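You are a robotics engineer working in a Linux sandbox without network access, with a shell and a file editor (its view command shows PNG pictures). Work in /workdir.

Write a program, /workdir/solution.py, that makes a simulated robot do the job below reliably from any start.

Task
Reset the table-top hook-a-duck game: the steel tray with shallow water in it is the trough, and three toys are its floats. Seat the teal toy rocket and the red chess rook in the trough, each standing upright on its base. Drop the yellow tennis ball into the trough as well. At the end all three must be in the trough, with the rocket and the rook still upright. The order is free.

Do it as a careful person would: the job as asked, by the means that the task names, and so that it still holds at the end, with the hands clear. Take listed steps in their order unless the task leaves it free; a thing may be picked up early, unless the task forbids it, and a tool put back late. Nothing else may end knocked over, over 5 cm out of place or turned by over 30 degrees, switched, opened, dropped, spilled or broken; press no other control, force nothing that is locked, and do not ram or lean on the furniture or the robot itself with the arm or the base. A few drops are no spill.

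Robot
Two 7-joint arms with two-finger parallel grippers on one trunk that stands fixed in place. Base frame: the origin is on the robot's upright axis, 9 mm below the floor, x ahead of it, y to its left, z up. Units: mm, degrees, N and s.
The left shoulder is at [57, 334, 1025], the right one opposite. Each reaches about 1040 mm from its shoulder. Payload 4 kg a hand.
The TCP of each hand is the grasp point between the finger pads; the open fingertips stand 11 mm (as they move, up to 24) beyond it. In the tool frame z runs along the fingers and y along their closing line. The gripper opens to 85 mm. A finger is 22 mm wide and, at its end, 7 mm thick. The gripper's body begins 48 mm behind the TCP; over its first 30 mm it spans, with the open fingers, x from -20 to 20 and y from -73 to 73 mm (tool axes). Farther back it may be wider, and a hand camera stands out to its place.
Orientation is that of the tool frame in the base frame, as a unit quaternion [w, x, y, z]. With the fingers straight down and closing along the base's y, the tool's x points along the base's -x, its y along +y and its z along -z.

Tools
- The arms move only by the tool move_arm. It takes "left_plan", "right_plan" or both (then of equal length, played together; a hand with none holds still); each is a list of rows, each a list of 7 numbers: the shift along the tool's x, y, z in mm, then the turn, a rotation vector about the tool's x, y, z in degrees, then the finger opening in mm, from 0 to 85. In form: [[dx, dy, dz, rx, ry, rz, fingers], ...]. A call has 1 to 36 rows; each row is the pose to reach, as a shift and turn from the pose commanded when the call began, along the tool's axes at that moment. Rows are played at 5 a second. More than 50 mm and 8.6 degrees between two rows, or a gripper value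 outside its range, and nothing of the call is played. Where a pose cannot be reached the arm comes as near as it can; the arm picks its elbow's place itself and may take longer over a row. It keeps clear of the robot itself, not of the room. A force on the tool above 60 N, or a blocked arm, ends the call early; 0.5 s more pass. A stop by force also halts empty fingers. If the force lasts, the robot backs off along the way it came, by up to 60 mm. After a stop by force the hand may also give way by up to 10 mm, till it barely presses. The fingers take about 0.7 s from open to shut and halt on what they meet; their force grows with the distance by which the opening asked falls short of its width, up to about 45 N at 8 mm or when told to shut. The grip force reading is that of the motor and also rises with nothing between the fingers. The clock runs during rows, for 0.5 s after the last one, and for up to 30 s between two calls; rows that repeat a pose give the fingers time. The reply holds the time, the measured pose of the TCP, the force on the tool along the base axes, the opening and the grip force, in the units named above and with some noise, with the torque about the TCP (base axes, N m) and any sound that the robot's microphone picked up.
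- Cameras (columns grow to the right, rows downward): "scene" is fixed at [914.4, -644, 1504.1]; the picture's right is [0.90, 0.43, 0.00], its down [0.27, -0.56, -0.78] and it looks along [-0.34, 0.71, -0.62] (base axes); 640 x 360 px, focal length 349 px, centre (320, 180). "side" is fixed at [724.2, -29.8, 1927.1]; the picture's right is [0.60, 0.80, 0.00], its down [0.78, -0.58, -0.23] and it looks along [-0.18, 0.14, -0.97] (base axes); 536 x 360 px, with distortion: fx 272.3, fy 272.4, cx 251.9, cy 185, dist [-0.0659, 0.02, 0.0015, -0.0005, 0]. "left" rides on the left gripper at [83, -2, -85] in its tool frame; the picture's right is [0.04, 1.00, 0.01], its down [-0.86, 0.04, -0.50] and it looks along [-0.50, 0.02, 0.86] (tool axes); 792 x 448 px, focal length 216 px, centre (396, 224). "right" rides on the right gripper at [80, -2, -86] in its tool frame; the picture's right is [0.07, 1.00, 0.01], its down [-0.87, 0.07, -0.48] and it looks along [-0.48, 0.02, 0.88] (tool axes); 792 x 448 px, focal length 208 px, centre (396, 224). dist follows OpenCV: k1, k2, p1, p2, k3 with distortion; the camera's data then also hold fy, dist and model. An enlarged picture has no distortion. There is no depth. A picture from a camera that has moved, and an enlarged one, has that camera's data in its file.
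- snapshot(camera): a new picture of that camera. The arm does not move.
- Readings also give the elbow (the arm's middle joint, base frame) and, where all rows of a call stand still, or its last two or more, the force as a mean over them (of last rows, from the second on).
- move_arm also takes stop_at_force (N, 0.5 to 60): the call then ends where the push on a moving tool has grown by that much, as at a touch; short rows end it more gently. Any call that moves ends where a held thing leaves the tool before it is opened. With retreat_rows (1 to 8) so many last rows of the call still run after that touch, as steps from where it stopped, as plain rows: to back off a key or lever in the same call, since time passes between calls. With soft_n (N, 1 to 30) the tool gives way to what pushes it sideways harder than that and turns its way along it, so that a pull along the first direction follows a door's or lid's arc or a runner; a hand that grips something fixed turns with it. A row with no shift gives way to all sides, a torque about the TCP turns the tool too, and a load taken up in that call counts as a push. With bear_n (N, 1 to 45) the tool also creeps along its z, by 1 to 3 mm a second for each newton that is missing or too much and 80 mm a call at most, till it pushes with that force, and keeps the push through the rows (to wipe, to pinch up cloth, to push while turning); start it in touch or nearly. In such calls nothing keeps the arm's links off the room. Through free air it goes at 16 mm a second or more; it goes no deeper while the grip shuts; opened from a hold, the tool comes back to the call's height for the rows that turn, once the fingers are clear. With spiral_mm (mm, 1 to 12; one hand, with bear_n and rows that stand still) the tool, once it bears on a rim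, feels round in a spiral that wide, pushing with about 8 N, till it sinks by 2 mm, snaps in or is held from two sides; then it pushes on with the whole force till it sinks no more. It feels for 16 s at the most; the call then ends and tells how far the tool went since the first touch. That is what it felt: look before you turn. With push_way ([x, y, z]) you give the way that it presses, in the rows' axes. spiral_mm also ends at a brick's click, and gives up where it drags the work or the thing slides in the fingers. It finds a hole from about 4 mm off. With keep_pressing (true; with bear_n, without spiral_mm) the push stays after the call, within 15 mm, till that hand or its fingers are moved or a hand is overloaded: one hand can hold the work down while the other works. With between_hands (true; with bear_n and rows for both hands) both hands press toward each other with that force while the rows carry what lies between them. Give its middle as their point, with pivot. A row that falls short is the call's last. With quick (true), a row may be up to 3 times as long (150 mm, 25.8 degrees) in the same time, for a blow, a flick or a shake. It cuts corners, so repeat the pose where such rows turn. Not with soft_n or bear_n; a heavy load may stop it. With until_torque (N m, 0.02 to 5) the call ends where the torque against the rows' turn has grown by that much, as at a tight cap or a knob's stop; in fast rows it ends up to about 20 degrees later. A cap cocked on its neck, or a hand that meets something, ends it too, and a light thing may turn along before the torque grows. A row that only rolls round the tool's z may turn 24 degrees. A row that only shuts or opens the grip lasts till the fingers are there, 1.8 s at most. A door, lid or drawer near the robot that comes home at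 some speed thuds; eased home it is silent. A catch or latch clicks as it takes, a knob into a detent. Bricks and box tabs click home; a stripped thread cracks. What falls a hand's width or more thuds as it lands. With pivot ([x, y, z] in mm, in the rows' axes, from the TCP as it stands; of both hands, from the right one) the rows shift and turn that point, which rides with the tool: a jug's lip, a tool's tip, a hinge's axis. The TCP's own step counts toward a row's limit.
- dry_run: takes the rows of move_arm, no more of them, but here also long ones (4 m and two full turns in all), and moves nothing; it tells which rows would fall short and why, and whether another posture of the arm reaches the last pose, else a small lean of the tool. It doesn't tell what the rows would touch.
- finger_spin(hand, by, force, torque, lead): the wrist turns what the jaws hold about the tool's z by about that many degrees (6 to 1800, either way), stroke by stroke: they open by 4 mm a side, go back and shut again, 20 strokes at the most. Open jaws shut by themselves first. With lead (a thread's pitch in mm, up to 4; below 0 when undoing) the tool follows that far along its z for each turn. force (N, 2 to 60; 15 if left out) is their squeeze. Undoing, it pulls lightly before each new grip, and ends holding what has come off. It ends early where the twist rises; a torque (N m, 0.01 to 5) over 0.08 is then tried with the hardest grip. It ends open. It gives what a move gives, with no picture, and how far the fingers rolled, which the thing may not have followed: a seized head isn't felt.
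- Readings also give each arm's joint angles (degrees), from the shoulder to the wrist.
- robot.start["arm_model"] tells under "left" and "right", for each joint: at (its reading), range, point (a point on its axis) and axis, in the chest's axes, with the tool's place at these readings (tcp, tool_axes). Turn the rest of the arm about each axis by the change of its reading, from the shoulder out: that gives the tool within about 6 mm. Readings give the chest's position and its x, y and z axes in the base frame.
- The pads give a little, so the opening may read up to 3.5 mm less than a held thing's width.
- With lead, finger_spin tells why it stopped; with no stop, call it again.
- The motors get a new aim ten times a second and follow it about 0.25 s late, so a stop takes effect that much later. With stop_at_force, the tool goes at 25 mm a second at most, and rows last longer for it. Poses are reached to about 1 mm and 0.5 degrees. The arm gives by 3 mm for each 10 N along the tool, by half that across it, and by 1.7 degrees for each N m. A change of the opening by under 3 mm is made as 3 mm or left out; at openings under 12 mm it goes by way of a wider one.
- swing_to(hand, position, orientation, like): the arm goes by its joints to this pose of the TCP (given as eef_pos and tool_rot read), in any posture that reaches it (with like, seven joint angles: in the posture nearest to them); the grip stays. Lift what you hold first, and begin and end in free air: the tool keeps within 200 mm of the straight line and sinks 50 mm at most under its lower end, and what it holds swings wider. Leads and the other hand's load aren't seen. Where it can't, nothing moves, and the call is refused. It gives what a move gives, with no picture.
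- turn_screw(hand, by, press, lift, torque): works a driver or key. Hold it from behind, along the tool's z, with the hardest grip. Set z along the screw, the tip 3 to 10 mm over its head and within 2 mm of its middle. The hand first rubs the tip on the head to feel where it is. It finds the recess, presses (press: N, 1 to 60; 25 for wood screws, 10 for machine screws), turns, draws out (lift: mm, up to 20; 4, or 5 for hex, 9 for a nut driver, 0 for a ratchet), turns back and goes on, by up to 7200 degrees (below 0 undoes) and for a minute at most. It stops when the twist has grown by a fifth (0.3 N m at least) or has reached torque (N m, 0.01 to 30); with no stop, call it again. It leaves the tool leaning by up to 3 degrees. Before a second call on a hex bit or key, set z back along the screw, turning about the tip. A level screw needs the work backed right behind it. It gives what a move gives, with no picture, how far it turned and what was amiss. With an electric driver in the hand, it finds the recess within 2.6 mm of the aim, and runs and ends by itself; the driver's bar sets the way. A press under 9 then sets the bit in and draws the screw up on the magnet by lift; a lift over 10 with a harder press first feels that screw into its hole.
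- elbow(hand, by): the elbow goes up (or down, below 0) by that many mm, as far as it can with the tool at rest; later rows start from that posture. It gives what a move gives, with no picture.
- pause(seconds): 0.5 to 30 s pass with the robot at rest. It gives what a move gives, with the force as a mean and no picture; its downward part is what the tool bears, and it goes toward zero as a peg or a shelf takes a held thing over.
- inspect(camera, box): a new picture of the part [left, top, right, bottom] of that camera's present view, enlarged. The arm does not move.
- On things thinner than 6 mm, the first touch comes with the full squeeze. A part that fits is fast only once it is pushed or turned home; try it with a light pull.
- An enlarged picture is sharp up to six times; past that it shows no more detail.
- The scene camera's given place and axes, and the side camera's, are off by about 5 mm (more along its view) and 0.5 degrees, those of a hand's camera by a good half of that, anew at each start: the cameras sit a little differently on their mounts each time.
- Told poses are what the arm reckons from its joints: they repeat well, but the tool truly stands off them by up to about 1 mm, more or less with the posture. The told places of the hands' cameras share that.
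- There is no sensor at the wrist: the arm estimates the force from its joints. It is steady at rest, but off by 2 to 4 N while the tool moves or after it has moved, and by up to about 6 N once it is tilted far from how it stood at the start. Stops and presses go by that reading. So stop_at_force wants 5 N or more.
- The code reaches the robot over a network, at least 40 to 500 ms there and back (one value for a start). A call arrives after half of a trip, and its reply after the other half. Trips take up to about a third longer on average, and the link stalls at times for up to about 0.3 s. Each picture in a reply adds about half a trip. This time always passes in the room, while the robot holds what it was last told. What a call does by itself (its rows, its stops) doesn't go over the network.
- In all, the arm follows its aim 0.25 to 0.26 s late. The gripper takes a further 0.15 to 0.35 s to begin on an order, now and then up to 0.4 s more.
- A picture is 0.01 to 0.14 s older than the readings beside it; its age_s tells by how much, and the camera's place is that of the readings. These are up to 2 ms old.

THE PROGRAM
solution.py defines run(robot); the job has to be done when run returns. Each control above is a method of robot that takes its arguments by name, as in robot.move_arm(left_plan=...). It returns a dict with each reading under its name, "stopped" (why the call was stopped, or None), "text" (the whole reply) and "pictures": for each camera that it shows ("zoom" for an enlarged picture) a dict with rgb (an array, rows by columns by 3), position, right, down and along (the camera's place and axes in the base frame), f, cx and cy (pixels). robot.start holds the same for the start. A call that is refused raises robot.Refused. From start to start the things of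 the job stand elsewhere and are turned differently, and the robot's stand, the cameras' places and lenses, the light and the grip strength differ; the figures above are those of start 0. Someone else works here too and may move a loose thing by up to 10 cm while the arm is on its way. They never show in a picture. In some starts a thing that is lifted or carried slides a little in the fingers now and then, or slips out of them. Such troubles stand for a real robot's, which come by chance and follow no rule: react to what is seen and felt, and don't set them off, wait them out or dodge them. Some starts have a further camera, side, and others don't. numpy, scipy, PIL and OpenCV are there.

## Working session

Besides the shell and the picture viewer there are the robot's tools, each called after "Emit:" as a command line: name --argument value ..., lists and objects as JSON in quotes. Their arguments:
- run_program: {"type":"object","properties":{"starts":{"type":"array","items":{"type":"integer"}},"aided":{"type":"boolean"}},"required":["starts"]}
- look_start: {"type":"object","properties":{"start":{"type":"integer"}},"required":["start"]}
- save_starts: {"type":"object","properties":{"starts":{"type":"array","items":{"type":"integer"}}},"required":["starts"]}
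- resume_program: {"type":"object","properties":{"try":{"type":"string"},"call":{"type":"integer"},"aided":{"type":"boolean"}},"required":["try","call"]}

Start 0 reads:
time: 0.0
left_eef_pos: [318.2, 564.8, 1115.3]
left_tool_rot: [0.0, -0.001, 1.0, 0.0]
left_ft_force: [0.0, 0.0, 0.0]
left_ft_torque: [0.0, 0.0, 0.0]
left_width: 85.2
left_gripper_force: 0.0
left_joint angles: [-37.0, 4.6, 6.1, 88.9, -0.5, 86.4, -136.9]
left_elbow: [83.8, 354.9, 1444.0]
right_eef_pos: [473.8, -266.1, 1056.4]
right_tool_rot: [0.0, 0.0, 1.0, 0.0]
right_ft_force: [0.0, 0.0, 0.0]
right_ft_torque: [0.0, 0.0, 0.0]
right_width: 85.2
right_gripper_force: 0.1
right_joint angles: [-27.2, 22.9, -52.8, 85.3, 18.3, 80.8, 153.7]
right_elbow: [197.8, -410.0, 1414.2]
chest position: [0.1, -0.3, 1024.9]
chest axes: [[1.0, 0.0003, 0.0], [-0.0003, 1.0, 0.0], [0.0, 0.0, 1.0]]
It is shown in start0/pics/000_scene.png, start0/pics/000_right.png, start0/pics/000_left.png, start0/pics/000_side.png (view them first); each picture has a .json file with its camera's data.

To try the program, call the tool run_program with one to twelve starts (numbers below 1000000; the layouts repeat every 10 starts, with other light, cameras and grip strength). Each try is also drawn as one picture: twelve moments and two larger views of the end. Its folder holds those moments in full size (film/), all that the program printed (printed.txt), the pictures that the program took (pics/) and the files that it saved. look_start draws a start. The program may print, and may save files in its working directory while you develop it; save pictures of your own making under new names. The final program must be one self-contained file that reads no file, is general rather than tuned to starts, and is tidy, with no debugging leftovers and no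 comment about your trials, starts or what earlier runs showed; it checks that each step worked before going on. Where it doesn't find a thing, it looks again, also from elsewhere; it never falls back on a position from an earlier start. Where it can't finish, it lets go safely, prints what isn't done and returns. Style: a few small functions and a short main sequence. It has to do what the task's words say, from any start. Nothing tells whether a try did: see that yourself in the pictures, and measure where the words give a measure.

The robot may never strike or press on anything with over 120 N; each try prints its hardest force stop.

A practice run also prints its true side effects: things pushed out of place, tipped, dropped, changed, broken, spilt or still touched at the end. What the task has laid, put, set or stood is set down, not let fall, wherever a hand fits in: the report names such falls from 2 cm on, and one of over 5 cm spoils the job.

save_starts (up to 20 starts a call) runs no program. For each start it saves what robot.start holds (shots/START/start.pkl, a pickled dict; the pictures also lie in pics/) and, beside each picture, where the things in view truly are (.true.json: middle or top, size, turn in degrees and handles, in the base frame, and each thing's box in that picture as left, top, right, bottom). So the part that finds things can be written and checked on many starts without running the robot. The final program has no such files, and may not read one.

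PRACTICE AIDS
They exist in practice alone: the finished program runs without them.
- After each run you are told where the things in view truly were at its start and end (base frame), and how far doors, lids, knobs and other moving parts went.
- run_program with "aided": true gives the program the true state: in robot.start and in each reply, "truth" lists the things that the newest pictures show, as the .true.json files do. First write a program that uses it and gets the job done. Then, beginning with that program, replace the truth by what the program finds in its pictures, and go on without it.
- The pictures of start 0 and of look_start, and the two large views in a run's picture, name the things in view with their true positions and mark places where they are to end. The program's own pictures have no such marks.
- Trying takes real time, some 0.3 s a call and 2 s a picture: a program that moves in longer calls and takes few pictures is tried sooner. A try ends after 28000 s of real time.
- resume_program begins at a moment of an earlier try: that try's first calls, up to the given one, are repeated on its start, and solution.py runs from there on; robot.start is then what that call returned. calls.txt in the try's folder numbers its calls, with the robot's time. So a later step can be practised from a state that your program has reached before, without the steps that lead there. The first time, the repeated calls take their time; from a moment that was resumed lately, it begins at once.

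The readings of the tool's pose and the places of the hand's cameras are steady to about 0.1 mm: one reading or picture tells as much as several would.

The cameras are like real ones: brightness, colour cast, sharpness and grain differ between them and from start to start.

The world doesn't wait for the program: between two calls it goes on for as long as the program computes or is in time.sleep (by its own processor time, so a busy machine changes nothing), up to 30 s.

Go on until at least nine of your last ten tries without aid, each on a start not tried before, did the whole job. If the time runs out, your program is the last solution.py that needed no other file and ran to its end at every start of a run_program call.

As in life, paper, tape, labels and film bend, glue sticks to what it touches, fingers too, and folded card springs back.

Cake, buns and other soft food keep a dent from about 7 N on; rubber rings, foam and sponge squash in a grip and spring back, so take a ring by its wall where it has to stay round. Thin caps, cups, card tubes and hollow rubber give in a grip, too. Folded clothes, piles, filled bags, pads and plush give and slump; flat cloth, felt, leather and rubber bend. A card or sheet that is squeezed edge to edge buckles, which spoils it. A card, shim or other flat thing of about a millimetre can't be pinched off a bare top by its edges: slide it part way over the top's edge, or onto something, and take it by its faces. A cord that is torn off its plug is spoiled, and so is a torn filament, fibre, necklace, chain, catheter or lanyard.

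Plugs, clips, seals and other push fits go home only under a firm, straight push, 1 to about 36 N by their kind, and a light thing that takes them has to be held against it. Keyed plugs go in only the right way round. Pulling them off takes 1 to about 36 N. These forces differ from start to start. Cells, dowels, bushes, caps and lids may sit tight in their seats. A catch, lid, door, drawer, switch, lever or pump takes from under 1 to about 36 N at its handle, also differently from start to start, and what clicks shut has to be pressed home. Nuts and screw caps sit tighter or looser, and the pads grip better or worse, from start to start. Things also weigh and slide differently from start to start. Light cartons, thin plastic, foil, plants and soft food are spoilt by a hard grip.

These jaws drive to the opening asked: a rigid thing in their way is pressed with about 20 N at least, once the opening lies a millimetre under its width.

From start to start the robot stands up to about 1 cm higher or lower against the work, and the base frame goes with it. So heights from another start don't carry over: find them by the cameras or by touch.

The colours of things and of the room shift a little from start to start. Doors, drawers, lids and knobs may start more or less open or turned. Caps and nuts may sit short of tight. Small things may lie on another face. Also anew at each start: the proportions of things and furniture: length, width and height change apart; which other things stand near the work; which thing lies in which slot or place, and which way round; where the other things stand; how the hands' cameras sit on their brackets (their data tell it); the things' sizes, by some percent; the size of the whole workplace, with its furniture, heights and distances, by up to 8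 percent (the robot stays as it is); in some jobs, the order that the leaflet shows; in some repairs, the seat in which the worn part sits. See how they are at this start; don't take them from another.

```bash
cd /workdir; ls -laR . | head -50; cat start0/pics/*.json; nproc; free -g; python3 -c "import cv2,scipy,numpy;print(cv2.__version__,scipy.__version__,numpy.__version__)"; pip list 2>/dev/null
```

```text
.:
total 16
drwxr-xr-x  4 agent agent 4096 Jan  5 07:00 .
drwxr-xr-x 22 root  root  4096 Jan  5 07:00 ..
drwxr-xr-x  2 agent agent 4096 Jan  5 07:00 pics
drwxr-xr-x  3 agent agent 4096 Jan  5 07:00 start0

./pics:
total 8
drwxr-xr-x 2 agent agent 4096 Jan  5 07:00 .
drwxr-xr-x 4 agent agent 4096 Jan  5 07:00 ..

./start0:
total 12
drwxr-xr-x 3 agent agent 4096 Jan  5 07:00 .
drwxr-xr-x 4 agent agent 4096 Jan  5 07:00 ..
drwxr-xr-x 2 agent agent 4096 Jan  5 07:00 pics

./start0/pics:
total 1752
drwxr-xr-x 2 agent agent   4096 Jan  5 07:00 .
drwxr-xr-x 3 agent agent   4096 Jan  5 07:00 ..
-rw-r--r-- 1 agent agent    196 Jan  1  1970 000_left.json
-rw-r--r-- 1 agent agent 515187 Jan  1  1970 000_left.png
-rw-r--r-- 1 agent agent    198 Jan  1  1970 000_right.json
-rw-r--r-- 1 agent agent 568547 Jan  1  1970 000_right.png
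-rw-r--r-- 1 agent agent    195 Jan  1  1970 000_scene.json
-rw-r--r-- 1 agent agent 379553 Jan  1  1970 000_scene.png
-rw-r--r-- 1 agent agent    271 Jan  1  1970 000_side.json
-rw-r--r-- 1 agent agent 299343 Jan  1  1970 000_side.png
{"position": [234.9, 563.8, 1200.0], "right": [-0.0442, 0.999, -0.0065], "down": [0.8632, 0.0416, 0.5031], "along": [0.5029, 0.0166, -0.8642], "f": 216.3, "cx": 396.0, "cy": 224.0, "age_s": 0.025}{"position": [393.5, -267.2, 1142.1], "right": [-0.0726, 0.9973, -0.0134], "down": [0.8721, 0.0701, 0.4843], "along": [0.4839, 0.0234, -0.8748], "f": 208.0, "cx": 396.0, "cy": 224.0, "age_s": 0.046}{"position": [914.4, -644.0, 1504.1], "right": [0.9026, 0.4305, 0.0], "down": [0.2681, -0.5621, -0.7824], "along": [-0.3368, 0.7062, -0.6228], "f": 348.6, "cx": 320.0, "cy": 180.0, "age_s": 0.11}{"position": [724.2, -29.8, 1927.1], "right": [0.5973, 0.802, 0.0], "down": [0.7807, -0.5814, -0.2292], "along": [-0.1839, 0.1369, -0.9734], "f": 272.3, "cx": 251.9, "cy": 185.0, "fy": 272.4, "dist": [-0.0659, 0.02, 0.0015, -0.0005, 0], "model": "radial", "age_s": 0.074}2
               total        used        free      shared  buff/cache   available
Mem:               3           0           3           0           0           3
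Swap:              0           0           0
4.12.0 1.16.1 2.3.5
```

View /workdir/start0/pics/000_scene.png

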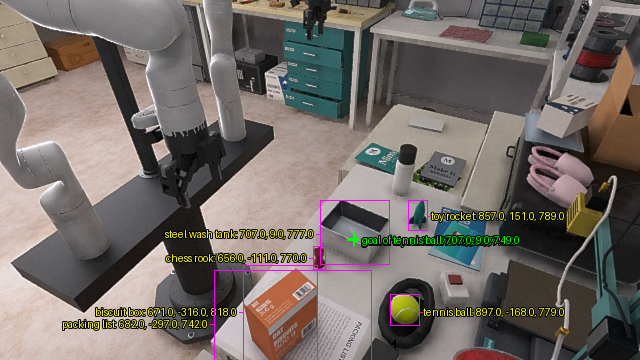

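View /workdir/start0/pics/000_right.png

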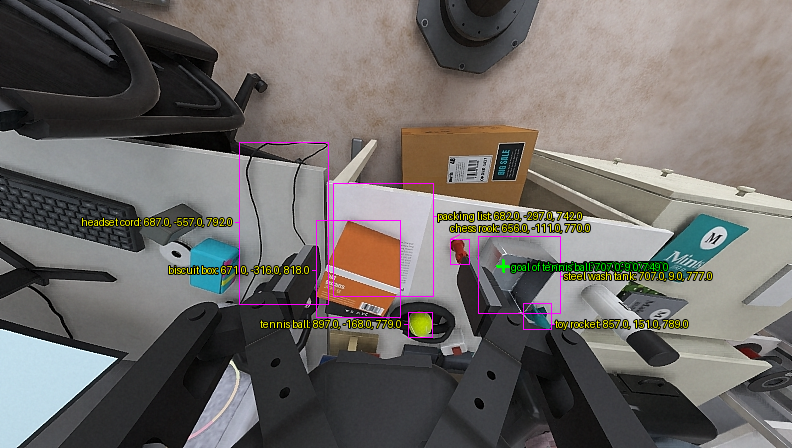

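View /workdir/start0/pics/000_left.png

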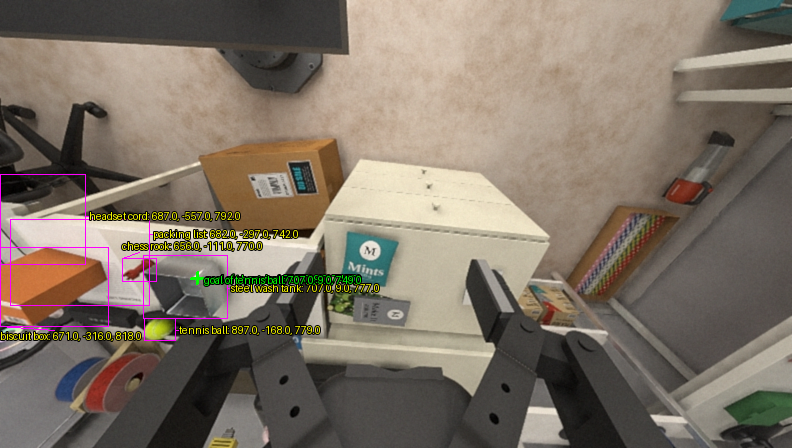

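View /workdir/start0/pics/000_side.png

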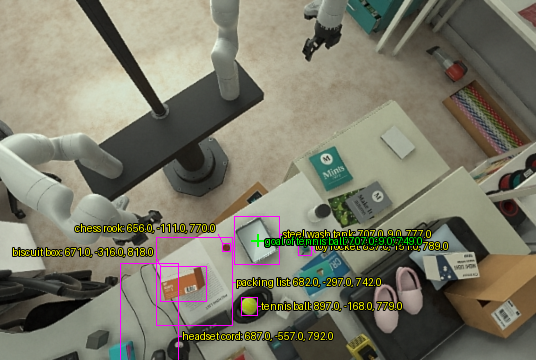

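Emit:
save_starts --starts '[0,1,2,3,4,5,6,7,8,9,10,11,12,13,14,15,16,17,18,19]'

```text
shots/0: start.pkl, pics/000_scene.true.json, pics/000_right.true.json, pics/000_left.true.json, pics/000_side.true.json
shots/1: start.pkl, pics/000_scene.true.json, pics/000_right.true.json, pics/000_left.true.json, pics/000_side.true.json
shots/2: start.pkl, pics/000_scene.true.json, pics/000_right.true.json, pics/000_left.true.json, pics/000_side.true.json
shots/3: start.pkl, pics/000_scene.true.json, pics/000_right.true.json, pics/000_left.true.json, pics/000_side.true.json
shots/4: start.pkl, pics/000_scene.true.json, pics/000_right.true.json, pics/000_left.true.json, pics/000_side.true.json
shots/5: start.pkl, pics/000_scene.true.json, pics/000_right.true.json, pics/000_left.true.json, pics/000_side.true.json
shots/6: start.pkl, pics/000_scene.true.json, pics/000_right.true.json, pics/000_left.true.json, pics/000_side.true.json
shots/7: start.pkl, pics/000_scene.true.json, pics/000_right.true.json, pics/000_left.true.json, pics/000_side.true.json
shots/8: start.pkl, pics/000_scene.true.json, pics/000_right.true.json, pics/000_left.true.json, pics/000_side.true.json
shots/9: start.pkl, pics/000_scene.true.json, pics/000_right.true.json, pics/000_left.true.json, pics/000_side.true.json
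shots/10: start.pkl, pics/000_scene.true.json, pics/000_right.true.json, pics/000_left.true.json, pics/000_side.true.json
shots/11: start.pkl, pics/000_scene.true.json, pics/000_right.true.json, pics/000_left.true.json, pics/000_side.true.json
shots/12: start.pkl, pics/000_scene.true.json, pics/000_right.true.json, pics/000_left.true.json, pics/000_side.true.json
shots/13: start.pkl, pics/000_scene.true.json, pics/000_right.true.json, pics/000_left.true.json, pics/000_side.true.json
shots/14: start.pkl, pics/000_scene.true.json, pics/000_right.true.json, pics/000_left.true.json, pics/000_side.true.json
shots/15: start.pkl, pics/000_scene.true.json, pics/000_right.true.json, pics/000_left.true.json, pics/000_side.true.json
shots/16: start.pkl, pics/000_scene.true.json, pics/000_right.true.json, pics/000_left.true.json, pics/000_side.true.json
shots/17: start.pkl, pics/000_scene.true.json, pics/000_right.true.json, pics/000_left.true.json, pics/000_side.true.json
shots/18: start.pkl, pics/000_scene.true.json, pics/000_right.true.json, pics/000_left.true.json, pics/000_side.true.json
shots/19: start.pkl, pics/000_scene.true.json, pics/000_right.true.json, pics/000_left.true.json, pics/000_side.true.json
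```

```bash
cd /workdir; ls shots/0 shots/0/pics; cat shots/0/pics/000_scene.true.json; echo; python3 -c "
import pickle
s=pickle.load(open('shots/0/start.pkl','rb'))
for k,v in s.items():
    if k=='pictures':
        for c,p in v.items(): print(c,{a:(b if a!='rgb' else b.shape) for a,b in p.items()})
    else: print(k,repr(v))
"
```

```text
shots/0:
pics
start.pkl

shots/0/pics:
000_left.json
000_left.png
000_left.true.json
000_right.json
000_right.png
000_right.true.json
000_scene.json
000_scene.png
000_scene.true.json
000_side.json
000_side.png
000_side.true.json
{"time_s": 0.0, "things": [{"name": "toy rocket", "centre": [857.0, 151.0, 789.0], "size": [56.0, 56.0, 94.0], "yaw": 121.0, "tilt": 0, "foot_top_z": [742.0, 837.0], "box": [408, 200, 427, 230]}, {"name": "wash tank", "top": [707.0, 9.0, 745.0], "size": [107.0, 136.0], "yaw": -97.0}, {"name": "chess rook", "centre": [656.0, -111.0, 770.0], "size": [33.0, 31.0, 56.0], "yaw": -53.0, "tilt": 0, "foot_top_z": [742.0, 798.0], "box": [313, 246, 325, 269]}, {"name": "tennis ball", "centre": [897.0, -168.0, 779.0], "size": [65.0, 65.0, 65.0], "yaw": 71.0, "tilt": 0, "foot_top_z": [746.0, 811.0], "box": [390, 294, 419, 325]}, {"name": "steel wash tank", "centre": [707.0, 9.0, 777.0], "size": [155.0, 126.0, 70.0], "yaw": -7.0, "tilt": 0, "foot_top_z": [742.0, 812.0], "box": [320, 200, 389, 264]}, {"name": "biscuit box", "centre": [671.0, -316.0, 818.0], "size": [126.0, 78.0, 151.0], "yaw": 71.0, "tilt": 0, "foot_top_z": [742.0, 893.0], "box": [243, 265, 317, 360]}, {"name": "packing list", "centre": [682.0, -297.0, 742.0], "corners": [[819.0, -409.0, 743.0], [833.0, -205.0, 742.0], [546.0, -185.0, 742.0], [532.0, -389.0, 743.0]], "top_z": 743.0, "own_corners": [[546.0, -185.0, 742.0], [532.0, -389.0, 743.0], [819.0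, -409.0, 743.0], [833.0, -205.0, 742.0]], "lies_open": 1.0, "box": [214, 270, 371, 360]}, {"name": "headset cord", "centre": [687.0, -557.0, 792.0], "corners": [[957.0, -644.0, 1278.0], [498.0, -459.0, 628.0], [482.0, -556.0, 655.0], [957.0, -644.0, 1278.0]], "top_z": 1286.0}]}
stopped None
text 'time: 0.0\nleft_eef_pos: [318.2, 564.8, 1115.3]\nleft_tool_rot: [0.0, -0.001, 1.0, 0.0]\nleft_ft_force: [0.0, 0.0, 0.0]\nleft_ft_torque: [0.0, 0.0, 0.0]\nleft_width: 85.2\nleft_gripper_force: 0.0\nleft_joint angles: [-37.0, 4.6, 6.1, 88.9, -0.5, 86.4, -136.9]\nleft_elbow: [83.8, 354.9, 1444.0]\nright_eef_pos: [473.8, -266.1, 1056.4]\nright_tool_rot: [0.0, 0.0, 1.0, 0.0]\nright_ft_force: [0.0, 0.0, 0.0]\nright_ft_torque: [0.0, 0.0, 0.0]\nright_width: 85.2\nright_gripper_force: 0.1\nright_joint angles: [-27.2, 22.9, -52.8, 85.3, 18.3, 80.8, 153.7]\nright_elbow: [197.8, -410.0, 1414.2]\nchest position: [0.1, -0.3, 1024.9]\nchest axes: [[1.0, 0.0003, 0.0], [-0.0003, 1.0, 0.0], [0.0, 0.0, 1.0]]'
time 0.0
left_eef_pos [318.2, 564.8, 1115.3]
left_tool_rot [0.0, -0.001, 1.0, 0.0]
left_ft_force [0.0, 0.0, 0.0]
left_ft_torque [0.0, 0.0, 0.0]
left_width 85.2
left_gripper_force 0.0
left_joint angles [-37.0, 4.6, 6.1, 88.9, -0.5, 86.4, -136.9]
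left_elbow [83.8, 354.9, 1444.0]
right_eef_pos [473.8, -266.1, 1056.4]
right_tool_rot [0.0, 0.0, 1.0, 0.0]
right_ft_force [0.0, 0.0, 0.0]
right_ft_torque [0.0, 0.0, 0.0]
right_width 85.2
right_gripper_force 0.1
right_joint angles [-27.2, 22.9, -52.8, 85.3, 18.3, 80.8, 153.7]
right_elbow [197.8, -410.0, 1414.2]
chest position [0.1, -0.3, 1024.9]
chest axes [[1.0, 0.0003, 0.0], [-0.0003, 1.0, 0.0], [0.0, 0.0, 1.0]]
scene {'position': array([ 914.4, -644. , 1504.1]), 'right': array([0.9026, 0.4305, 0.    ]), 'down': array([ 0.2681, -0.5621, -0.7824]), 'along': array([-0.3368,  0.7062, -0.6228]), 'f': 348.6, 'cx': 320.0, 'cy': 180.0, 'age_s': 0.11, 'rgb': (360, 640, 3)}
right {'position': array([ 393.5, -267.2, 1142.1]), 'right': array([-0.0726,  0.9973, -0.0134]), 'down': array([0.8721, 0.0701, 0.4843]), 'along': array([ 0.4839,  0.0234, -0.8748]), 'f': 208.0, 'cx': 396.0, 'cy': 224.0, 'age_s': 0.046, 'rgb': (448, 792, 3)}
left {'position': array([ 234.9,  563.8, 1200. ]), 'right': array([-0.0442,  0.999 , -0.0065]), 'down': array([0.8632, 0.0416, 0.5031]), 'along': array([ 0.5029,  0.0166, -0.8642]), 'f': 216.3, 'cx': 396.0, 'cy': 224.0, 'age_s': 0.025, 'rgb': (448, 792, 3)}
side {'position': array([ 724.2,  -29.8, 1927.1]), 'right': array([0.5973, 0.802 , 0.    ]), 'down': array([ 0.7807, -0.5814, -0.2292]), 'along': array([-0.1839,  0.1369, -0.9734]), 'f': 272.3, 'cx': 251.9, 'cy': 185.0, 'fy': 272.4, 'dist': array([-0.0659,  0.02  ,  0.0015, -0.0005,  0.    ]), 'model': 'radial', 'age_s': 0.074, 'rgb': (360, 536, 3)}
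arm_model {'left': {'at': [-37.02, 4.63, 6.09, 88.92, -0.5, 86.44, -136.94], 'range': [[-175.0, 175.0], [-126.0, 126.0], [-175.0, 175.0], [2.0, 145.0], [-175.0, 175.0], [-117.0, 117.0], [-175.0, 175.0]], 'point': [[60.0, 330.0, -128.4], [56.8, 334.3, 0.0], [66.5, 349.6, 209.7], [84.4, 355.2, 419.3], [240.6, 492.7, 406.5], [317.9, 564.8, 400.0], [318.1, 564.7, 232.5]], 'axis': [[0.0, 0.0, -1.0], [-0.602, 0.7985, 0.0], [0.0644, 0.0486, 0.9967], [-0.6831, 0.7303, 0.0086], [0.7286, 0.6822, -0.0613], [-0.6835, 0.73, -0.0002], [0.0006, 0.0004, -1.0]], 'slides': [False, False, False, False, False, False, False], 'tcp': [318.2, 564.8, 90.5], 'tool_axes': [[-1.0, -0.0009, -0.0006], [-0.0009, 1.0, 0.0004], [0.0006, 0.0004, -1.0]]}, 'right': {'at': [-27.18, 22.93, -52.76, 85.34, 18.33, 80.77, 153.7], 'range': [[-175.0, 175.0], [-126.0, 126.0], [-175.0, 175.0], [2.0, 145.0], [-175.0, 175.0], [-117.0, 117.0], [-175.0, 175.0]], 'point': [[60.0, -330.0, -128.4], [57.5, -334.8, 0.0], [127.5, -377.9, 193.8], [198.1, -409.8, 389.5], [380.1, -313.0, 358.1], [473.7, -266.5, 341.1], [473.7, -266.3, 173.7]], 'axis': [[0.0, 0.0, 1.0], [0.4568, 0.8895, 0.0], [-0.3466, 0.178, -0.921], [-0.3758, 0.8732, 0.3102], [-0.8848, -0.4377, 0.1601], [-0.4434, 0.8963, -0.0002], [-0.0004, 0.0, 1.0]], 'slides': [False, False, False, False, False, False, False], 'tcp': [473.8, -266.3, 31.6], 'tool_axes': [[-1.0, -0.0004, -0.0004], [-0.0004, 1.0, 0.0], [0.0004, 0.0, -1.0]]}}
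```

```bash
cd /workdir; python3 -c "
import pickle,json,glob
for i in range(20):
    s=pickle.load(open(f'shots/{i}/start.pkl','rb'))
    print('==',i,s['left_eef_pos'],s['right_eef_pos'],s['left_tool_rot'],s['right_tool_rot'],s.get('chest position'))
    for c,p in s['pictures'].items(): print('  ',c,p['rgb'].shape,p['position'],p['along'],p['f'],p.get('dist'))
    seen={}
    for f in glob.glob(f'shots/{i}/pics/*.true.json'):
        d=json.load(open(f))
        d=d if isinstance(d,list) else d.get('things',d)
        for t in (d if isinstance(d,list) else [dict(name=k,**v) for k,v in d.items()]):
            seen.setdefault(t['name'],{k:v for k,v in t.items() if k not in('box','name')})
    for k,v in seen.items(): print('     ',k,v)
" | head -150
```

```text
== 0 [318.2, 564.8, 1115.3] [473.8, -266.1, 1056.4] [0.0, -0.001, 1.0, 0.0] [0.0, 0.0, 1.0, 0.0] [0.1, -0.3, 1024.9]
   scene (360, 640, 3) [ 914.4 -644.  1504.1] [-0.3368  0.7062 -0.6228] 348.6 None
   right (448, 792, 3) [ 393.5 -267.2 1142.1] [ 0.4839  0.0234 -0.8748] 208.0 None
   left (448, 792, 3) [ 234.9  563.8 1200. ] [ 0.5029  0.0166 -0.8642] 216.3 None
   side (360, 536, 3) [ 724.2  -29.8 1927.1] [-0.1839  0.1369 -0.9734] 272.3 [-0.0659  0.02    0.0015 -0.0005  0.    ]
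      toy rocket {'centre': [857.0, 151.0, 789.0], 'size': [56.0, 56.0, 94.0], 'yaw': 121.0, 'tilt': 0, 'foot_top_z': [742.0, 837.0]}
      wash tank {'top': [707.0, 9.0, 745.0], 'size': [107.0, 136.0], 'yaw': -97.0}
      chess rook {'centre': [656.0, -111.0, 770.0], 'size': [33.0, 31.0, 56.0], 'yaw': -53.0, 'tilt': 0, 'foot_top_z': [742.0, 798.0]}
      tennis ball {'centre': [897.0, -168.0, 779.0], 'size': [65.0, 65.0, 65.0], 'yaw': 71.0, 'tilt': 0, 'foot_top_z': [746.0, 811.0]}
      steel wash tank {'centre': [707.0, 9.0, 777.0], 'size': [155.0, 126.0, 70.0], 'yaw': -7.0, 'tilt': 0, 'foot_top_z': [742.0, 812.0]}
      biscuit box {'centre': [671.0, -316.0, 818.0], 'size': [126.0, 78.0, 151.0], 'yaw': 71.0, 'tilt': 0, 'foot_top_z': [742.0, 893.0]}
      packing list {'centre': [682.0, -297.0, 742.0], 'corners': [[819.0, -409.0, 743.0], [833.0, -205.0, 742.0], [546.0, -185.0, 742.0], [532.0, -389.0, 743.0]], 'top_z': 743.0, 'own_corners': [[546.0, -185.0, 742.0], [532.0, -389.0, 743.0], [819.0, -409.0, 743.0], [833.0, -205.0, 742.0]], 'lies_open': 1.0}
      headset cord {'centre': [687.0, -557.0, 792.0], 'corners': [[957.0, -644.0, 1278.0], [498.0, -459.0, 628.0], [482.0, -556.0, 655.0], [957.0, -644.0, 1278.0]], 'top_z': 1286.0}
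== 1 [505.1, 201.1, 1008.0] [524.9, -141.3, 1026.9] [0.0, 0.0, 1.0, 0.0] [0.0, 0.0, 1.0, 0.0] [-0.0, 0.2, 1024.9]
   scene (360, 640, 3) [1173.3  484.5 1359.9] [-0.6211 -0.5432 -0.5649] 494.5 None
   right (448, 792, 3) [ 441.  -138.7 1109.4] [ 0.4933  0.0585 -0.8679] 189.5 None
   left (448, 792, 3) [ 427.8  207.4 1091.3] [ 0.4277 -0.0209 -0.9037] 213.2 None
   side (360, 536, 3) [ 667.1 -108.6 1699.7] [-0.1087  0.1002 -0.989 ] 308.0 [-0.0369  0.0369  0.0009  0.0005  0.    ]
      toy rocket {'centre': [639.0, 258.0, 709.0], 'size': [55.0, 55.0, 85.0], 'yaw': -87.0, 'tilt': 0, 'foot_top_z': [666.0, 751.0]}
      wash tank {'top': [683.0, 53.0, 669.0], 'size': [104.0, 132.0], 'yaw': 17.0}
      chess rook {'centre': [571.0, -70.0, 692.0], 'size': [32.0, 31.0, 50.0], 'yaw': -100.0, 'tilt': 0, 'foot_top_z': [666.0, 717.0]}
      tennis ball {'centre': [873.0, -159.0, 702.0], 'size': [63.0, 63.0, 63.0], 'yaw': -144.0, 'tilt': 0, 'foot_top_z': [670.0, 734.0]}
      steel wash tank {'centre': [683.0, 53.0, 698.0], 'size': [151.0, 123.0, 63.0], 'yaw': 107.0, 'tilt': 0, 'foot_top_z': [666.0, 730.0]}
      packing list {'centre': [658.0, -272.0, 667.0], 'corners': [[790.0, -382.0, 667.0], [806.0, -184.0, 667.0], [526.0, -162.0, 667.0], [510.0, -360.0, 667.0]], 'top_z': 667.0, 'own_corners': [[526.0, -162.0, 667.0], [510.0, -360.0, 667.0], [790.0, -382.0, 667.0], [806.0, -184.0, 667.0]], 'lies_open': 1.0}
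      washing-up liquid {'centre': [810.0, 280.0, 768.0], 'size': [74.0, 47.0, 203.0], 'yaw': 169.0, 'tilt': 0, 'foot_top_z': [666.0, 869.0]}
== 2 [415.2, 350.8, 1087.0] [451.9, -82.4, 1072.6] [0.001, 0.0, 1.0, 0.0] [-0.001, 0.0, 1.0, 0.001] [0.2, -0.1, 1024.9]
   scene (360, 640, 3) [1138.7 -276.2 1440.4] [-0.6133  0.4042 -0.6786] 345.7 None
   right (448, 792, 3) [ 369.7  -83.7 1157.1] [ 0.4659  0.0377 -0.8841] 185.4 None
   left (448, 792, 3) [ 334.8  356.7 1168.1] [ 0.4296  0.0611 -0.9009] 197.0 None
   side (360, 536, 3) [ 342.3  110.4 1736. ] [ 0.2504  0.096  -0.9634] 421.6 [-0.0938  0.0091 -0.0007 -0.0007  0.    ]
      toy rocket {'centre': [547.0, 415.0, 777.0], 'size': [55.0, 55.0, 95.0], 'yaw': -163.0, 'tilt': 0, 'foot_top_z': [730.0, 825.0]}
      wash tank {'top': [733.0, 229.0, 733.0], 'size': [105.0, 134.0], 'yaw': 102.0}
      chess rook {'centre': [567.0, 118.0, 758.0], 'size': [33.0, 31.0, 56.0], 'yaw': 175.0, 'tilt': 0, 'foot_top_z': [730.0, 786.0]}
      tennis ball {'centre': [913.0, 31.0, 766.0], 'size': [64.0, 64.0, 64.0], 'yaw': 138.0, 'tilt': 0, 'foot_top_z': [734.0, 798.0]}
      steel wash tank {'centre': [733.0, 229.0, 765.0], 'size': [153.0, 124.0, 70.0], 'yaw': -168.0, 'tilt': 0, 'foot_top_z': [730.0, 800.0]}
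      sugar box {'centre': [743.0, -74.0, 806.0], 'size': [124.0, 77.0, 151.0], 'yaw': 26.0, 'tilt': 0, 'foot_top_z': [730.0, 881.0]}
      craft vinyl roll {'centre': [752.0, 439.0, 886.0], 'size': [57.0, 57.0, 312.0], 'yaw': 16.0, 'tilt': 0, 'foot_top_z': [730.0, 1042.0]}
      packing list {'centre': [709.0, -139.0, 730.0], 'corners': [[858.0, -228.0, 731.0], [842.0, -27.0, 730.0], [559.0, -50.0, 730.0], [575.0, -250.0, 730.0]], 'top_z': 731.0, 'own_corners': [[559.0, -50.0, 730.0], [575.0, -250.0, 730.0], [858.0, -228.0, 731.0], [842.0, -27.0, 730.0]], 'lies_open': 1.0}
== 3 [390.9, 242.0, 1117.0] [440.8, -129.7, 1110.7] [0.0, -0.001, 1.0, 0.0] [0.0, -0.001, 1.0, 0.0] [0.1, -0.1, 1024.9]
   scene (360, 640, 3) [ 742.8  748.7 1502. ] [-0.1796 -0.7243 -0.6656] 424.3 None
   right (448, 792, 3) [ 360.  -129.5 1194.1] [ 0.3636  0.0378 -0.9308] 206.3 None
   left (448, 792, 3) [ 312.3  244.6 1199.4] [ 0.4986  0.0429 -0.8658] 179.1 None
   side (360, 536, 3) [ 821.7 -140.  1723.8] [-0.275   0.2167 -0.9367] 344.4 [-0.1044  0.0107  0.0005  0.002   0.    ]
      toy rocket {'centre': [532.0, 96.0, 783.0], 'size': [54.0, 54.0, 94.0], 'yaw': 120.0, 'tilt': 0, 'foot_top_z': [736.0, 829.0]}
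      wash tank {'top': [615.0, 282.0, 739.0], 'size': [102.0, 130.0], 'yaw': 116.0}
      chess rook {'centre': [676.0, -36.0, 764.0], 'size': [32.0, 30.0, 56.0], 'yaw': -45.0, 'tilt': 0, 'foot_top_z': [736.0, 792.0]}
      tennis ball {'centre': [859.0, -90.0, 770.0], 'size': [62.0, 62.0, 62.0], 'yaw': -9.0, 'tilt': 0, 'foot_top_z': [739.0, 802.0]}
      steel wash tank {'centre': [615.0, 282.0, 771.0], 'size': [149.0, 121.0, 70.0], 'yaw': -154.0, 'tilt': 0, 'foot_top_z': [736.0, 805.0]}
      craft vinyl roll {'centre': [585.0, -198.0, 890.0], 'size': [56.0, 56.0, 309.0], 'yaw': 92.0, 'tilt': 0, 'foot_top_z': [736.0, 1045.0]}
      packing list {'centre': [642.0, -239.0, 736.0], 'corners': [[779.0, -337.0, 736.0], [780.0, -142.0, 736.0], [504.0, -141.0, 736.0], [503.0, -336.0, 736.0]], 'top_z': 736.0, 'own_corners': [[504.0, -141.0, 736.0], [503.0, -336.0, 736.0], [779.0, -337.0, 736.0], [780.0, -142.0, 736.0]], 'lies_open': 1.0}
== 4 [440.5, 318.6, 1057.9] [450.5, -93.3, 1034.6] [0.001, 0.0, 1.0, 0.0] [0.0, 0.001, 1.0, 0.0] [-0.0, 0.0, 1024.7]
   scene (360, 640, 3) [1175.5  589.8 1402.9] [-0.5823 -0.5902 -0.559 ] 494.5 None
   right (448, 792, 3) [ 375.2  -92.9 1115.6] [ 0.4312 -0.0178 -0.902 ] 208.8 None
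   left (448, 792, 3) [ 357.   313.6 1143.6] [ 0.3577 -0.0073 -0.9338] 180.4 None
   side (360, 536, 3) [ 975.3  128.5 1742. ] [-0.3936 -0.0784 -0.9159] 396.4 [-0.0456  0.0146 -0.0011 -0.0001  0.    ]
      toy rocket {'centre': [770.0, 274.0, 791.0], 'size': [60.0, 60.0, 95.0], 'yaw': -82.0, 'tilt': 0, 'foot_top_z': [743.0, 838.0]}
      wash tank {'top': [626.0, 178.0, 746.0], 'size': [115.0, 146.0], 'yaw': -10.0}
      chess rook {'centre': [702.0, -64.0, 771.0], 'size': [35.0, 34.0, 57.0], 'yaw': -179.0, 'tilt': 0, 'foot_top_z': [743.0, 800.0]}
      tennis ball {'centre': [917.0, -153.0, 782.0], 'size': [70.0, 70.0, 70.0], 'yaw': -89.0, 'tilt': 0, 'foot_top_z': [747.0, 817.0]}
      steel wash tank {'centre': [626.0, 178.0, 778.0], 'size': [167.0, 136.0, 71.0], 'yaw': 80.0, 'tilt': 0, 'foot_top_z': [743.0, 814.0]}
      biscuit box {'centre': [730.0, -289.0, 819.0], 'size': [136.0, 83.0, 152.0], 'yaw': -108.0, 'tilt': 0, 'foot_top_z': [743.0, 895.0]}
      packing list {'centre': [683.0, -291.0, 743.0], 'corners': [[829.0, -413.0, 744.0], [846.0, -195.0, 743.0], [538.0, -170.0, 743.0], [520.0, -388.0, 744.0]], 'top_z': 744.0, 'own_corners': [[538.0, -170.0, 743.0], [520.0, -388.0, 744.0], [829.0, -413.0, 744.0], [846.0, -195.0, 743.0]], 'lies_open': 1.0}
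      sweet bag {'centre': [610.0, 537.0, 707.0], 'size': [154.0, 195.0, 30.0], 'yaw': -53.0, 'tilt': 0, 'foot_top_z': [693.0, 722.0]}
== 5 [389.1, 244.5, 1107.6] [440.6, -130.6, 1086.9] [0.001, 0.0, 1.0, 0.001] [0.0, 0.0, 1.0, 0.0] [-0.2, 0.1, 1025.0]
   scene (360, 640, 3) [ 998.8  498.1 1650.7] [-0.4423 -0.4595 -0.7702] 469.0 None
   right (448, 792, 3) [ 358.3 -133.2 1168.4] [ 0.3966  0.0238 -0.9176] 203.1 None
   left (448, 792, 3) [ 312.4  251.  1187.7] [ 0.3844  0.066  -0.9208] 193.9 None
   side (360, 536, 3) [ 738.  -323.8 2073.7] [-0.1138  0.3332 -0.936 ] 454.4 [-0.0972  0.0186 -0.001  -0.0001  0.    ]
      toy rocket {'centre': [631.0, 375.0, 787.0], 'size': [59.0, 59.0, 96.0], 'yaw': 34.0, 'tilt': 0, 'foot_top_z': [738.0, 835.0]}
      wash tank {'top': [679.0, 133.0, 742.0], 'size': [113.0, 144.0], 'yaw': -151.0}
      chess rook {'centre': [546.0, -80.0, 767.0], 'size': [35.0, 33.0, 57.0], 'yaw': -135.0, 'tilt': 0, 'foot_top_z': [738.0, 796.0]}
      tennis ball {'centre': [901.0, -72.0, 777.0], 'size': [69.0, 69.0, 69.0], 'yaw': 86.0, 'tilt': 0, 'foot_top_z': [743.0, 811.0]}
      steel wash tank {'centre': [679.0, 133.0, 774.0], 'size': [164.0, 133.0, 72.0], 'yaw': -61.0, 'tilt': 0, 'foot_top_z': [738.0, 810.0]}
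      spray primer can {'centre': [617.0, -180.0, 826.0], 'size': [62.0, 59.0, 174.0], 'yaw': -153.0, 'tilt': 0, 'foot_top_z': [739.0, 913.0]}
      lid {'centre': [758.0, -179.0, 871.0], 'size': [74.0, 73.0, 14.0], 'yaw': 155.0, 'tilt': 0, 'foot_top_z': [864.0, 879.0]}
      jar of beetroot {'centre': [758.0, -179.0, 807.0], 'size': [86.0, 86.0, 136.0], 'yaw': 155.0, 'tilt': 0, 'foot_top_z': [739.0, 875.0]}
      packing list {'centre': [677.0, -234.0, 739.0], 'corners': [[833.0, -337.0, 739.0], [826.0, -122.0, 739.0], [521.0, -132.0, 739.0], [529.0, -347.0, 739.0]], 'top_z': 739.0, 'own_corners': [[521.0, -132.0, 739.0], [529.0, -347.0, 739.0], [833.0, -337.0, 739.0], [826.0, -122.0, 739.0]], 'lies_open': 1.0}
== 6 [504.9, 373.2, 1031.2] [442.8, -123.4, 1053.4] [0.002, 0.0, 1.0, -0.001] [0.0, 0.0, 1.0, 0.0] [-0.2, 0.0, 1024.9]
   scene (360, 640, 3) [ 609.  -565.3 1386.7] [ 0.076   0.8016 -0.593 ] 447.8 None
   right (448, 792, 3) [ 365.6 -116.8 1135.9] [ 0.4535 -0.0523 -0.8897] 188.2 None
   left (448, 792, 3) [ 423.4  369.8 1116.3] [ 0.3686 -0.0549 -0.9279] 190.9 None
   side (360, 536, 3) [ 778.2  159.5 1756.9] [-0.2114 -0.0522 -0.976 ] 446.7 [-0.0662  0.0137  0.0009  0.0011  0.    ]
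      toy rocket {'centre': [754.0, 390.0, 766.0], 'size': [60.0, 60.0, 93.0], 'yaw': 21.0, 'tilt': 0, 'foot_top_z': [719.0, 812.0]}
      wash tank {'top': [756.0, 225.0, 722.0], 'size': [114.0, 145.0], 'yaw': 16.0}
      chess rook {'centre': [742.0, -107.0, 747.0], 'size': [35.0, 34.0, 55.0], 'yaw': 155.0, 'tilt': 0, 'foot_top_z': [719.0, 774.0]}
      tennis ball {'centre': [886.0, -107.0, 758.0], 'size': [70.0, 70.0, 70.0], 'yaw': 97.0, 'tilt': 0, 'foot_top_z': [723.0, 793.0]}
      steel wash tank {'centre': [756.0, 225.0, 754.0], 'size': [166.0, 135.0, 69.0], 'yaw': 106.0, 'tilt': 0, 'foot_top_z': [719.0, 788.0]}
      craft vinyl roll {'centre': [625.0, -59.0, 872.0], 'size': [62.0, 62.0, 306.0], 'yaw': 166.0, 'tilt': 0, 'foot_top_z': [719.0, 1025.0]}
      lid {'centre': [725.0, 26.0, 861.0], 'size': [42.0, 42.0, 15.0], 'yaw': 28.0, 'tilt': 0, 'foot_top_z': [854.0, 869.0]}
      sweet bag {'centre': [481.0, 557.0, 684.0], 'size': [163.0, 197.0, 27.0], 'yaw': -91.0, 'tilt': 0, 'foot_top_z': [670.0, 697.0]}
      smoothie bottle {'centre': [725.0, 26.0, 792.0], 'size': [58.0, 58.0, 146.0], 'yaw': 28.0, 'tilt': 0, 'foot_top_z': [719.0, 865.0]}
      packing list {'centre': [675.0, -269.0, 720.0], 'corners': [[834.0, -371.0, 720.0], [824.0, -153.0, 719.0], [516.0, -168.0, 720.0], [526.0, -386.0, 720.0]], 'top_z': 720.0, 'own_corners': [[516.0, -168.0, 720.0], [526.0, -386.0, 720.0], [834.0, -371.0, 720.0], [824.0, -153.0, 719.0]], 'lies_open': 1.0}
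== 7 [450.2, 304.0, 1092.8] [364.3, -92.3, 1166.6] [0.001, 0.0, 1.0, 0.0] [-0.001, -0.001, 1.0, 0.0] [0.1, 0.0, 1024.7]
   scene (360, 640, 3) [ 669.4  671.7 1684.5] [-0.0227 -0.6138 -0.7892] 435.8 None
   right (448, 792, 3) [ 287.4  -96.5 1248.9] [ 0.4629 -0.0574 -0.8845] 197.9 None
   left (448, 792, 3) [ 368.9  309.6 1172.4] [ 0.4531  0.0594 -0.8894] 207.5 None
   side (360, 536, 3) [ 800.5  115.9 1881.5] [-0.192  -0.0769 -0.9784] 332.4 [-0.0414  0.0058 -0.0008  0.0014  0.    ]
      toy rocket {'centre': [857.0, 342.0, 852.0], 'size': [62.0, 62.0, 104.0], 'yaw': 125.0, 'tilt': 0, 'foot_top_z': [800.0, 904.0]}
      wash tank {'top': [798.0, 172.0, 804.0], 'size': [118.0, 150.0], 'yaw': 114.0}
      chess rook {'centre': [806.0, -36.0, 831.0], 'size': [36.0, 35.0, 62.0], 'yaw': -132.0, 'tilt': 0, 'foot_top_z': [800.0, 862.0]}
      tennis ball {'centre': [904.0, -166.0, 840.0], 'size': [72.0, 72.0, 72.0], 'yaw': 105.0, 'tilt': 0, 'foot_top_z': [804.0, 876.0]}
      steel wash tank {'centre': [798.0, 172.0, 839.0], 'size': [171.0, 139.0, 77.0], 'yaw': -156.0, 'tilt': 0, 'foot_top_z': [800.0, 878.0]}
      resin bottle {'centre': [614.0, -39.0, 847.0], 'size': [75.0, 71.0, 94.0], 'yaw': 178.0, 'tilt': 0, 'foot_top_z': [800.0, 894.0]}
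== 8 [469.8, 272.8, 1079.6] [437.8, -139.8, 1055.7] [0.001, 0.0, 1.0, 0.0] [0.0, -0.001, 1.0, 0.0] [-0.1, 0.0, 1024.9]
   scene (360, 640, 3) [ 812.3  656.4 1537.4] [-0.2713 -0.6496 -0.7103] 487.5 None
   right (448, 792, 3) [ 356.1 -139.6 1136.5] [ 0.4104 -0.0305 -0.9114] 222.8 None
   left (448, 792, 3) [ 393.5  276.4 1159.6] [ 0.3871 -0.0601 -0.9201] 205.3 None
   side (360, 536, 3) [ 804.8    9.6 1752.6] [-0.2293  0.0391 -0.9726] 338.7 [-0.0606  0.0296  0.     -0.0002  0.    ]
      toy rocket {'centre': [599.0, 319.0, 783.0], 'size': [55.0, 55.0, 94.0], 'yaw': -88.0, 'tilt': 0, 'foot_top_z': [736.0, 830.0]}
      wash tank {'top': [642.0, 74.0, 739.0], 'size': [104.0, 132.0], 'yaw': 74.0}
      chess rook {'centre': [645.0, -44.0, 764.0], 'size': [32.0, 30.0, 56.0], 'yaw': 30.0, 'tilt': 0, 'foot_top_z': [736.0, 792.0]}
      tennis ball {'centre': [867.0, -100.0, 772.0], 'size': [63.0, 63.0, 63.0], 'yaw': -70.0, 'tilt': 0, 'foot_top_z': [740.0, 803.0]}
      steel wash tank {'centre': [642.0, 74.0, 771.0], 'size': [151.0, 123.0, 70.0], 'yaw': 164.0, 'tilt': 0, 'foot_top_z': [736.0, 806.0]}
      craft vinyl roll {'centre': [728.0, -269.0, 891.0], 'size': [57.0, 57.0, 310.0], 'yaw': -129.0, 'tilt': 0, 'foot_top_z': [736.0, 1046.0]}
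      packing list {'centre': [666.0, -236.0, 737.0], 'corners': [[809.0, -330.0, 740.0], [803.0, -133.0, 736.0], [523.0, -142.0, 737.0], [530.0, -340.0, 737.0]], 'top_z': 745.0, 'own_corners': [[523.0, -142.0, 737.0], [530.0, -340.0, 737.0], [809.0, -330.0, 740.0], [803.0, -133.0, 736.0]], 'lies_open': 1.0}
== 9 [494.2, 226.9, 1005.0] [584.8, -226.3, 932.0] [0.001, 0.0, 1.0, 0.0] [0.0, 0.0, 1.0, 0.0] [0.0, 0.2, 1024.7]
   scene (360, 640, 3) [1114.9  221.3 1479.2] [-0.577  -0.2299 -0.7837] 425.8 None
   right (448, 792, 3) [ 503.2 -221.5 1015.7] [ 0.3924  0.0348 -0.9191] 219.1 None
   left (448, 792, 3) [ 415.4  226.5 1089.7] [ 0.4654  0.0394 -0.8842] 195.3 None
   side (360, 536, 3) [ 531.2 -272.8 1962.8] [ 0.0985  0.291  -0.9516] 454.4 [-0.0537  0.013   0.0009 -0.0011  0.    ]
      toy rocket {'centre': [616.0, 215.0, 699.0], 'size': [54.0, 54.0, 84.0], 'yaw': -5.0, 'tilt': 0, 'foot_top_z': [657.0, 741.0]}
      wash tank {'top': [635.0, 70.0, 660.0], 'size': [102.0, 129.0], 'yaw': -86.0}
      chess rook {'centre': [665.0, -34.0, 682.0], 'size': [31.0, 30.0, 50.0], 'yaw': 82.0, 'tilt': 0, 'foot_top_z': [657.0, 707.0]}
      tennis ball {'centre': [912.0, -64.0, 692.0], 'size': [62.0, 62.0, 62.0], 'yaw': -56.0, 'tilt': 0, 'foot_top_z': [661.0, 723.0]}
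      steel wash tank {'centre': [635.0, 70.0, 689.0], 'size': [148.0, 120.0, 63.0], 'yaw': 4.0, 'tilt': 0, 'foot_top_z': [657.0, 720.0]}
      packing list {'centre': [707.0, -206.0, 658.0], 'corners': [[845.0, -303.0, 658.0], [844.0, -109.0, 657.0], [569.0, -110.0, 658.0], [570.0, -304.0, 658.0]], 'top_z': 658.0, 'own_corners': [[569.0, -110.0, 658.0], [570.0, -304.0, 658.0], [845.0, -303.0, 658.0], [844.0, -109.0, 657.0]], 'lies_open': 1.0}
      headset cord {'centre': [736.0, -487.0, 712.0], 'corners': [[992.0, -517.0, 1169.0], [848.0, -368.0, 645.0], [543.0, -403.0, 604.0], [536.0, -575.0, 614.0]], 'top_z': 1177.0}
      power brick {'centre': [889.0, -235.0, 674.0], 'size': [157.0, 55.0, 33.0], 'yaw': 84.0, 'tilt': 180, 'foot_top_z': [657.0, 691.0]}
      gaming headset {'centre': [912.0, -420.0, 729.0], 'size': [176.0, 81.0, 208.0], 'yaw': -90.0, 'tilt': 17, 'foot_top_z': [618.0, 841.0]}
      wall charger {'centre': [701.0, -567.0, 666.0], 'size': [43.0, 43.0, 62.0], 'yaw': -82.0, 'tilt': 0, 'foot_top_z': [635.0, 697.0]}
== 10 [318.4, 564.1, 1076.3] [483.3, -249.4, 1067.8] [0.001, -0.002, 1.0, -0.002] [0.0, 0.0, 1.0, 0.0] [-0.0, -0.0, 1024.8]
   scene (360, 640, 3) [1129.3 -250.3 1691.6] [-0.5378  0.2553 -0.8035] 322.9 None
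   right (448, 792, 3) [ 406.7 -245.9 1153.5] [ 0.481   0.0667 -0.8742] 225.3 None
   left (448, 792, 3) [ 235.3  559.2 1157. ] [ 0.4042 -0.0119 -0.9146] 221.9 None
   side (360, 536, 3) [ 714.8  178.  1923.4] [-0.1215  0.0374 -0.9919] 330.3 [-0.0854  0.0135 -0.0014  0.0009  0.    ]
      toy rocket {'centre': [857.0, 151.0, 789.0], 'size': [56.0, 56.0, 94.0], 'yaw': 121.0, 'tilt': 0, 'foot_top_z': [742.0, 837.0]}
      wash tank {'top': [707.0, 9.0, 745.0], 'size': [107.0, 136.0], 'yaw': -97.0}
      chess rook {'centre': [656.0, -111.0, 770.0], 'size': [33.0, 31.0, 56.0], 'yaw': -53.0, 'tilt': 0, 'foot_top_z': [742.0, 798.0]}
      tennis ball {'centre': [897.0, -168.0, 779.0], 'size': [65.0, 65.0, 65.0], 'yaw': 71.0, 'tilt': 0, 'foot_top_z': [746.0, 811.0]}
      steel wash tank {'centre': [707.0, 9.0, 777.0], 'size': [155.0, 126.0, 70.0], 'yaw': -7.0, 'tilt': 0, 'foot_top_z': [742.0, 812.0]}
      biscuit box {'centre': [671.0, -316.0, 818.0], 'size': [126.0, 78.0, 151.0], 'yaw': 71.0, 'tilt': 0, 'foot_top_z': [742.0, 893.0]}
      packing list {'centre': [682.0, -297.0, 742.0], 'corners': [[819.0, -409.0, 743.0], [833.0, -205.0, 742.0], [546.0, -185.0, 742.0], [532.0, -389.0, 743.0]], 'top_z': 743.0, 'own_corners': [[546.0, -185.0, 742.0], [532.0, -389.0, 743.0], [819.0, -409.0, 743.0], [833.0, -205.0, 742.0]], 'lies_open': 1.0}
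== 11 [494.6, 225.9, 974.7] [516.8, -168.0, 976.3] [0.001, 0.0, 1.0, 0.0] [0.0, 0.0, 1.0, 0.0] [0.0, -0.0, 1024.9]
   scene (360, 640, 3) [1094.8 -631.1 1737.7] [-0.3909  0.495  -0.776 ] 494.5 None
   right (448, 792, 3) [ 433.7 -164.9 1061. ] [ 0.4452  0.0135 -0.8954] 183.9 None
   left (448, 792, 3) [ 416.6  226.8 1058.1] [ 0.4433 -0.048  -0.8951] 205.0 None
   side (360, 536, 3) [ 748.9   29.8 1707.5] [-0.1505  0.0134 -0.9885] 358.3 [-0.0561  0.0162  0.0003 -0.0004  0.    ]
      toy rocket {'centre': [639.0, 258.0, 709.0], 'size': [55.0, 55.0, 85.0], 'yaw': -87.0, 'tilt': 0, 'foot_top_z': [666.0, 751.0]}
      wash tank {'top': [683.0, 53.0, 669.0], 'size': [104.0, 132.0], 'yaw': 17.0}
      chess rook {'centre': [571.0, -70.0, 692.0], 'size': [32.0, 31.0, 50.0], 'yaw': -100.0, 'tilt': 0, 'foot_top_z': [666.0, 717.0]}Traceback (most recent call last):
  File "<string>", line 13, in <module>
    for k,v in seen.items(): print('     ',k,v)
                             ~~~~~^^^^^^^^^^^^^
BrokenPipeError: [Errno 32] Broken pipe
```

```bash
cd /workdir; mkdir -p dev tmp; cat > dev/mont.py <<'E'
import sys,cv2,numpy as np
def mont(ims,cols,out,labels=None):
    h=max(i.shape[0] for i in ims); w=max(i.shape[1] for i in ims)
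    rows=(len(ims)+cols-1)//cols
    M=np.zeros((rows*h,cols*w,3),np.uint8)
    for k,i in enumerate(ims):
        if i.ndim==2: i=cv2.cvtColor(i,cv2.COLOR_GRAY2BGR)
        i=np.ascontiguousarray(i).copy()
        if labels: cv2.putText(i,str(labels[k]),(3,14),0,0.5,(0,255,255),1)
        M[k//cols*h:k//cols*h+i.shape[0],k%cols*w:k%cols*w+i.shape[1]]=i
    cv2.imwrite(out,M)
if __name__=='__main__':
    mont([cv2.imread(f) for f in sys.argv[3:]],int(sys.argv[2]),sys.argv[1],sys.argv[3:])
E
python3 dev/mont.py tmp/a.png 3 $(for i in 1 2 3 4 5 6 7 8 9; do echo shots/$i/pics/000_scene.png; done)
python3 dev/mont.py tmp/b.png 3 $(for i in 10 11 12 13 14 15 16 17 18 19; do echo shots/$i/pics/000_scene.png; done)
```

```text
(no output)
```

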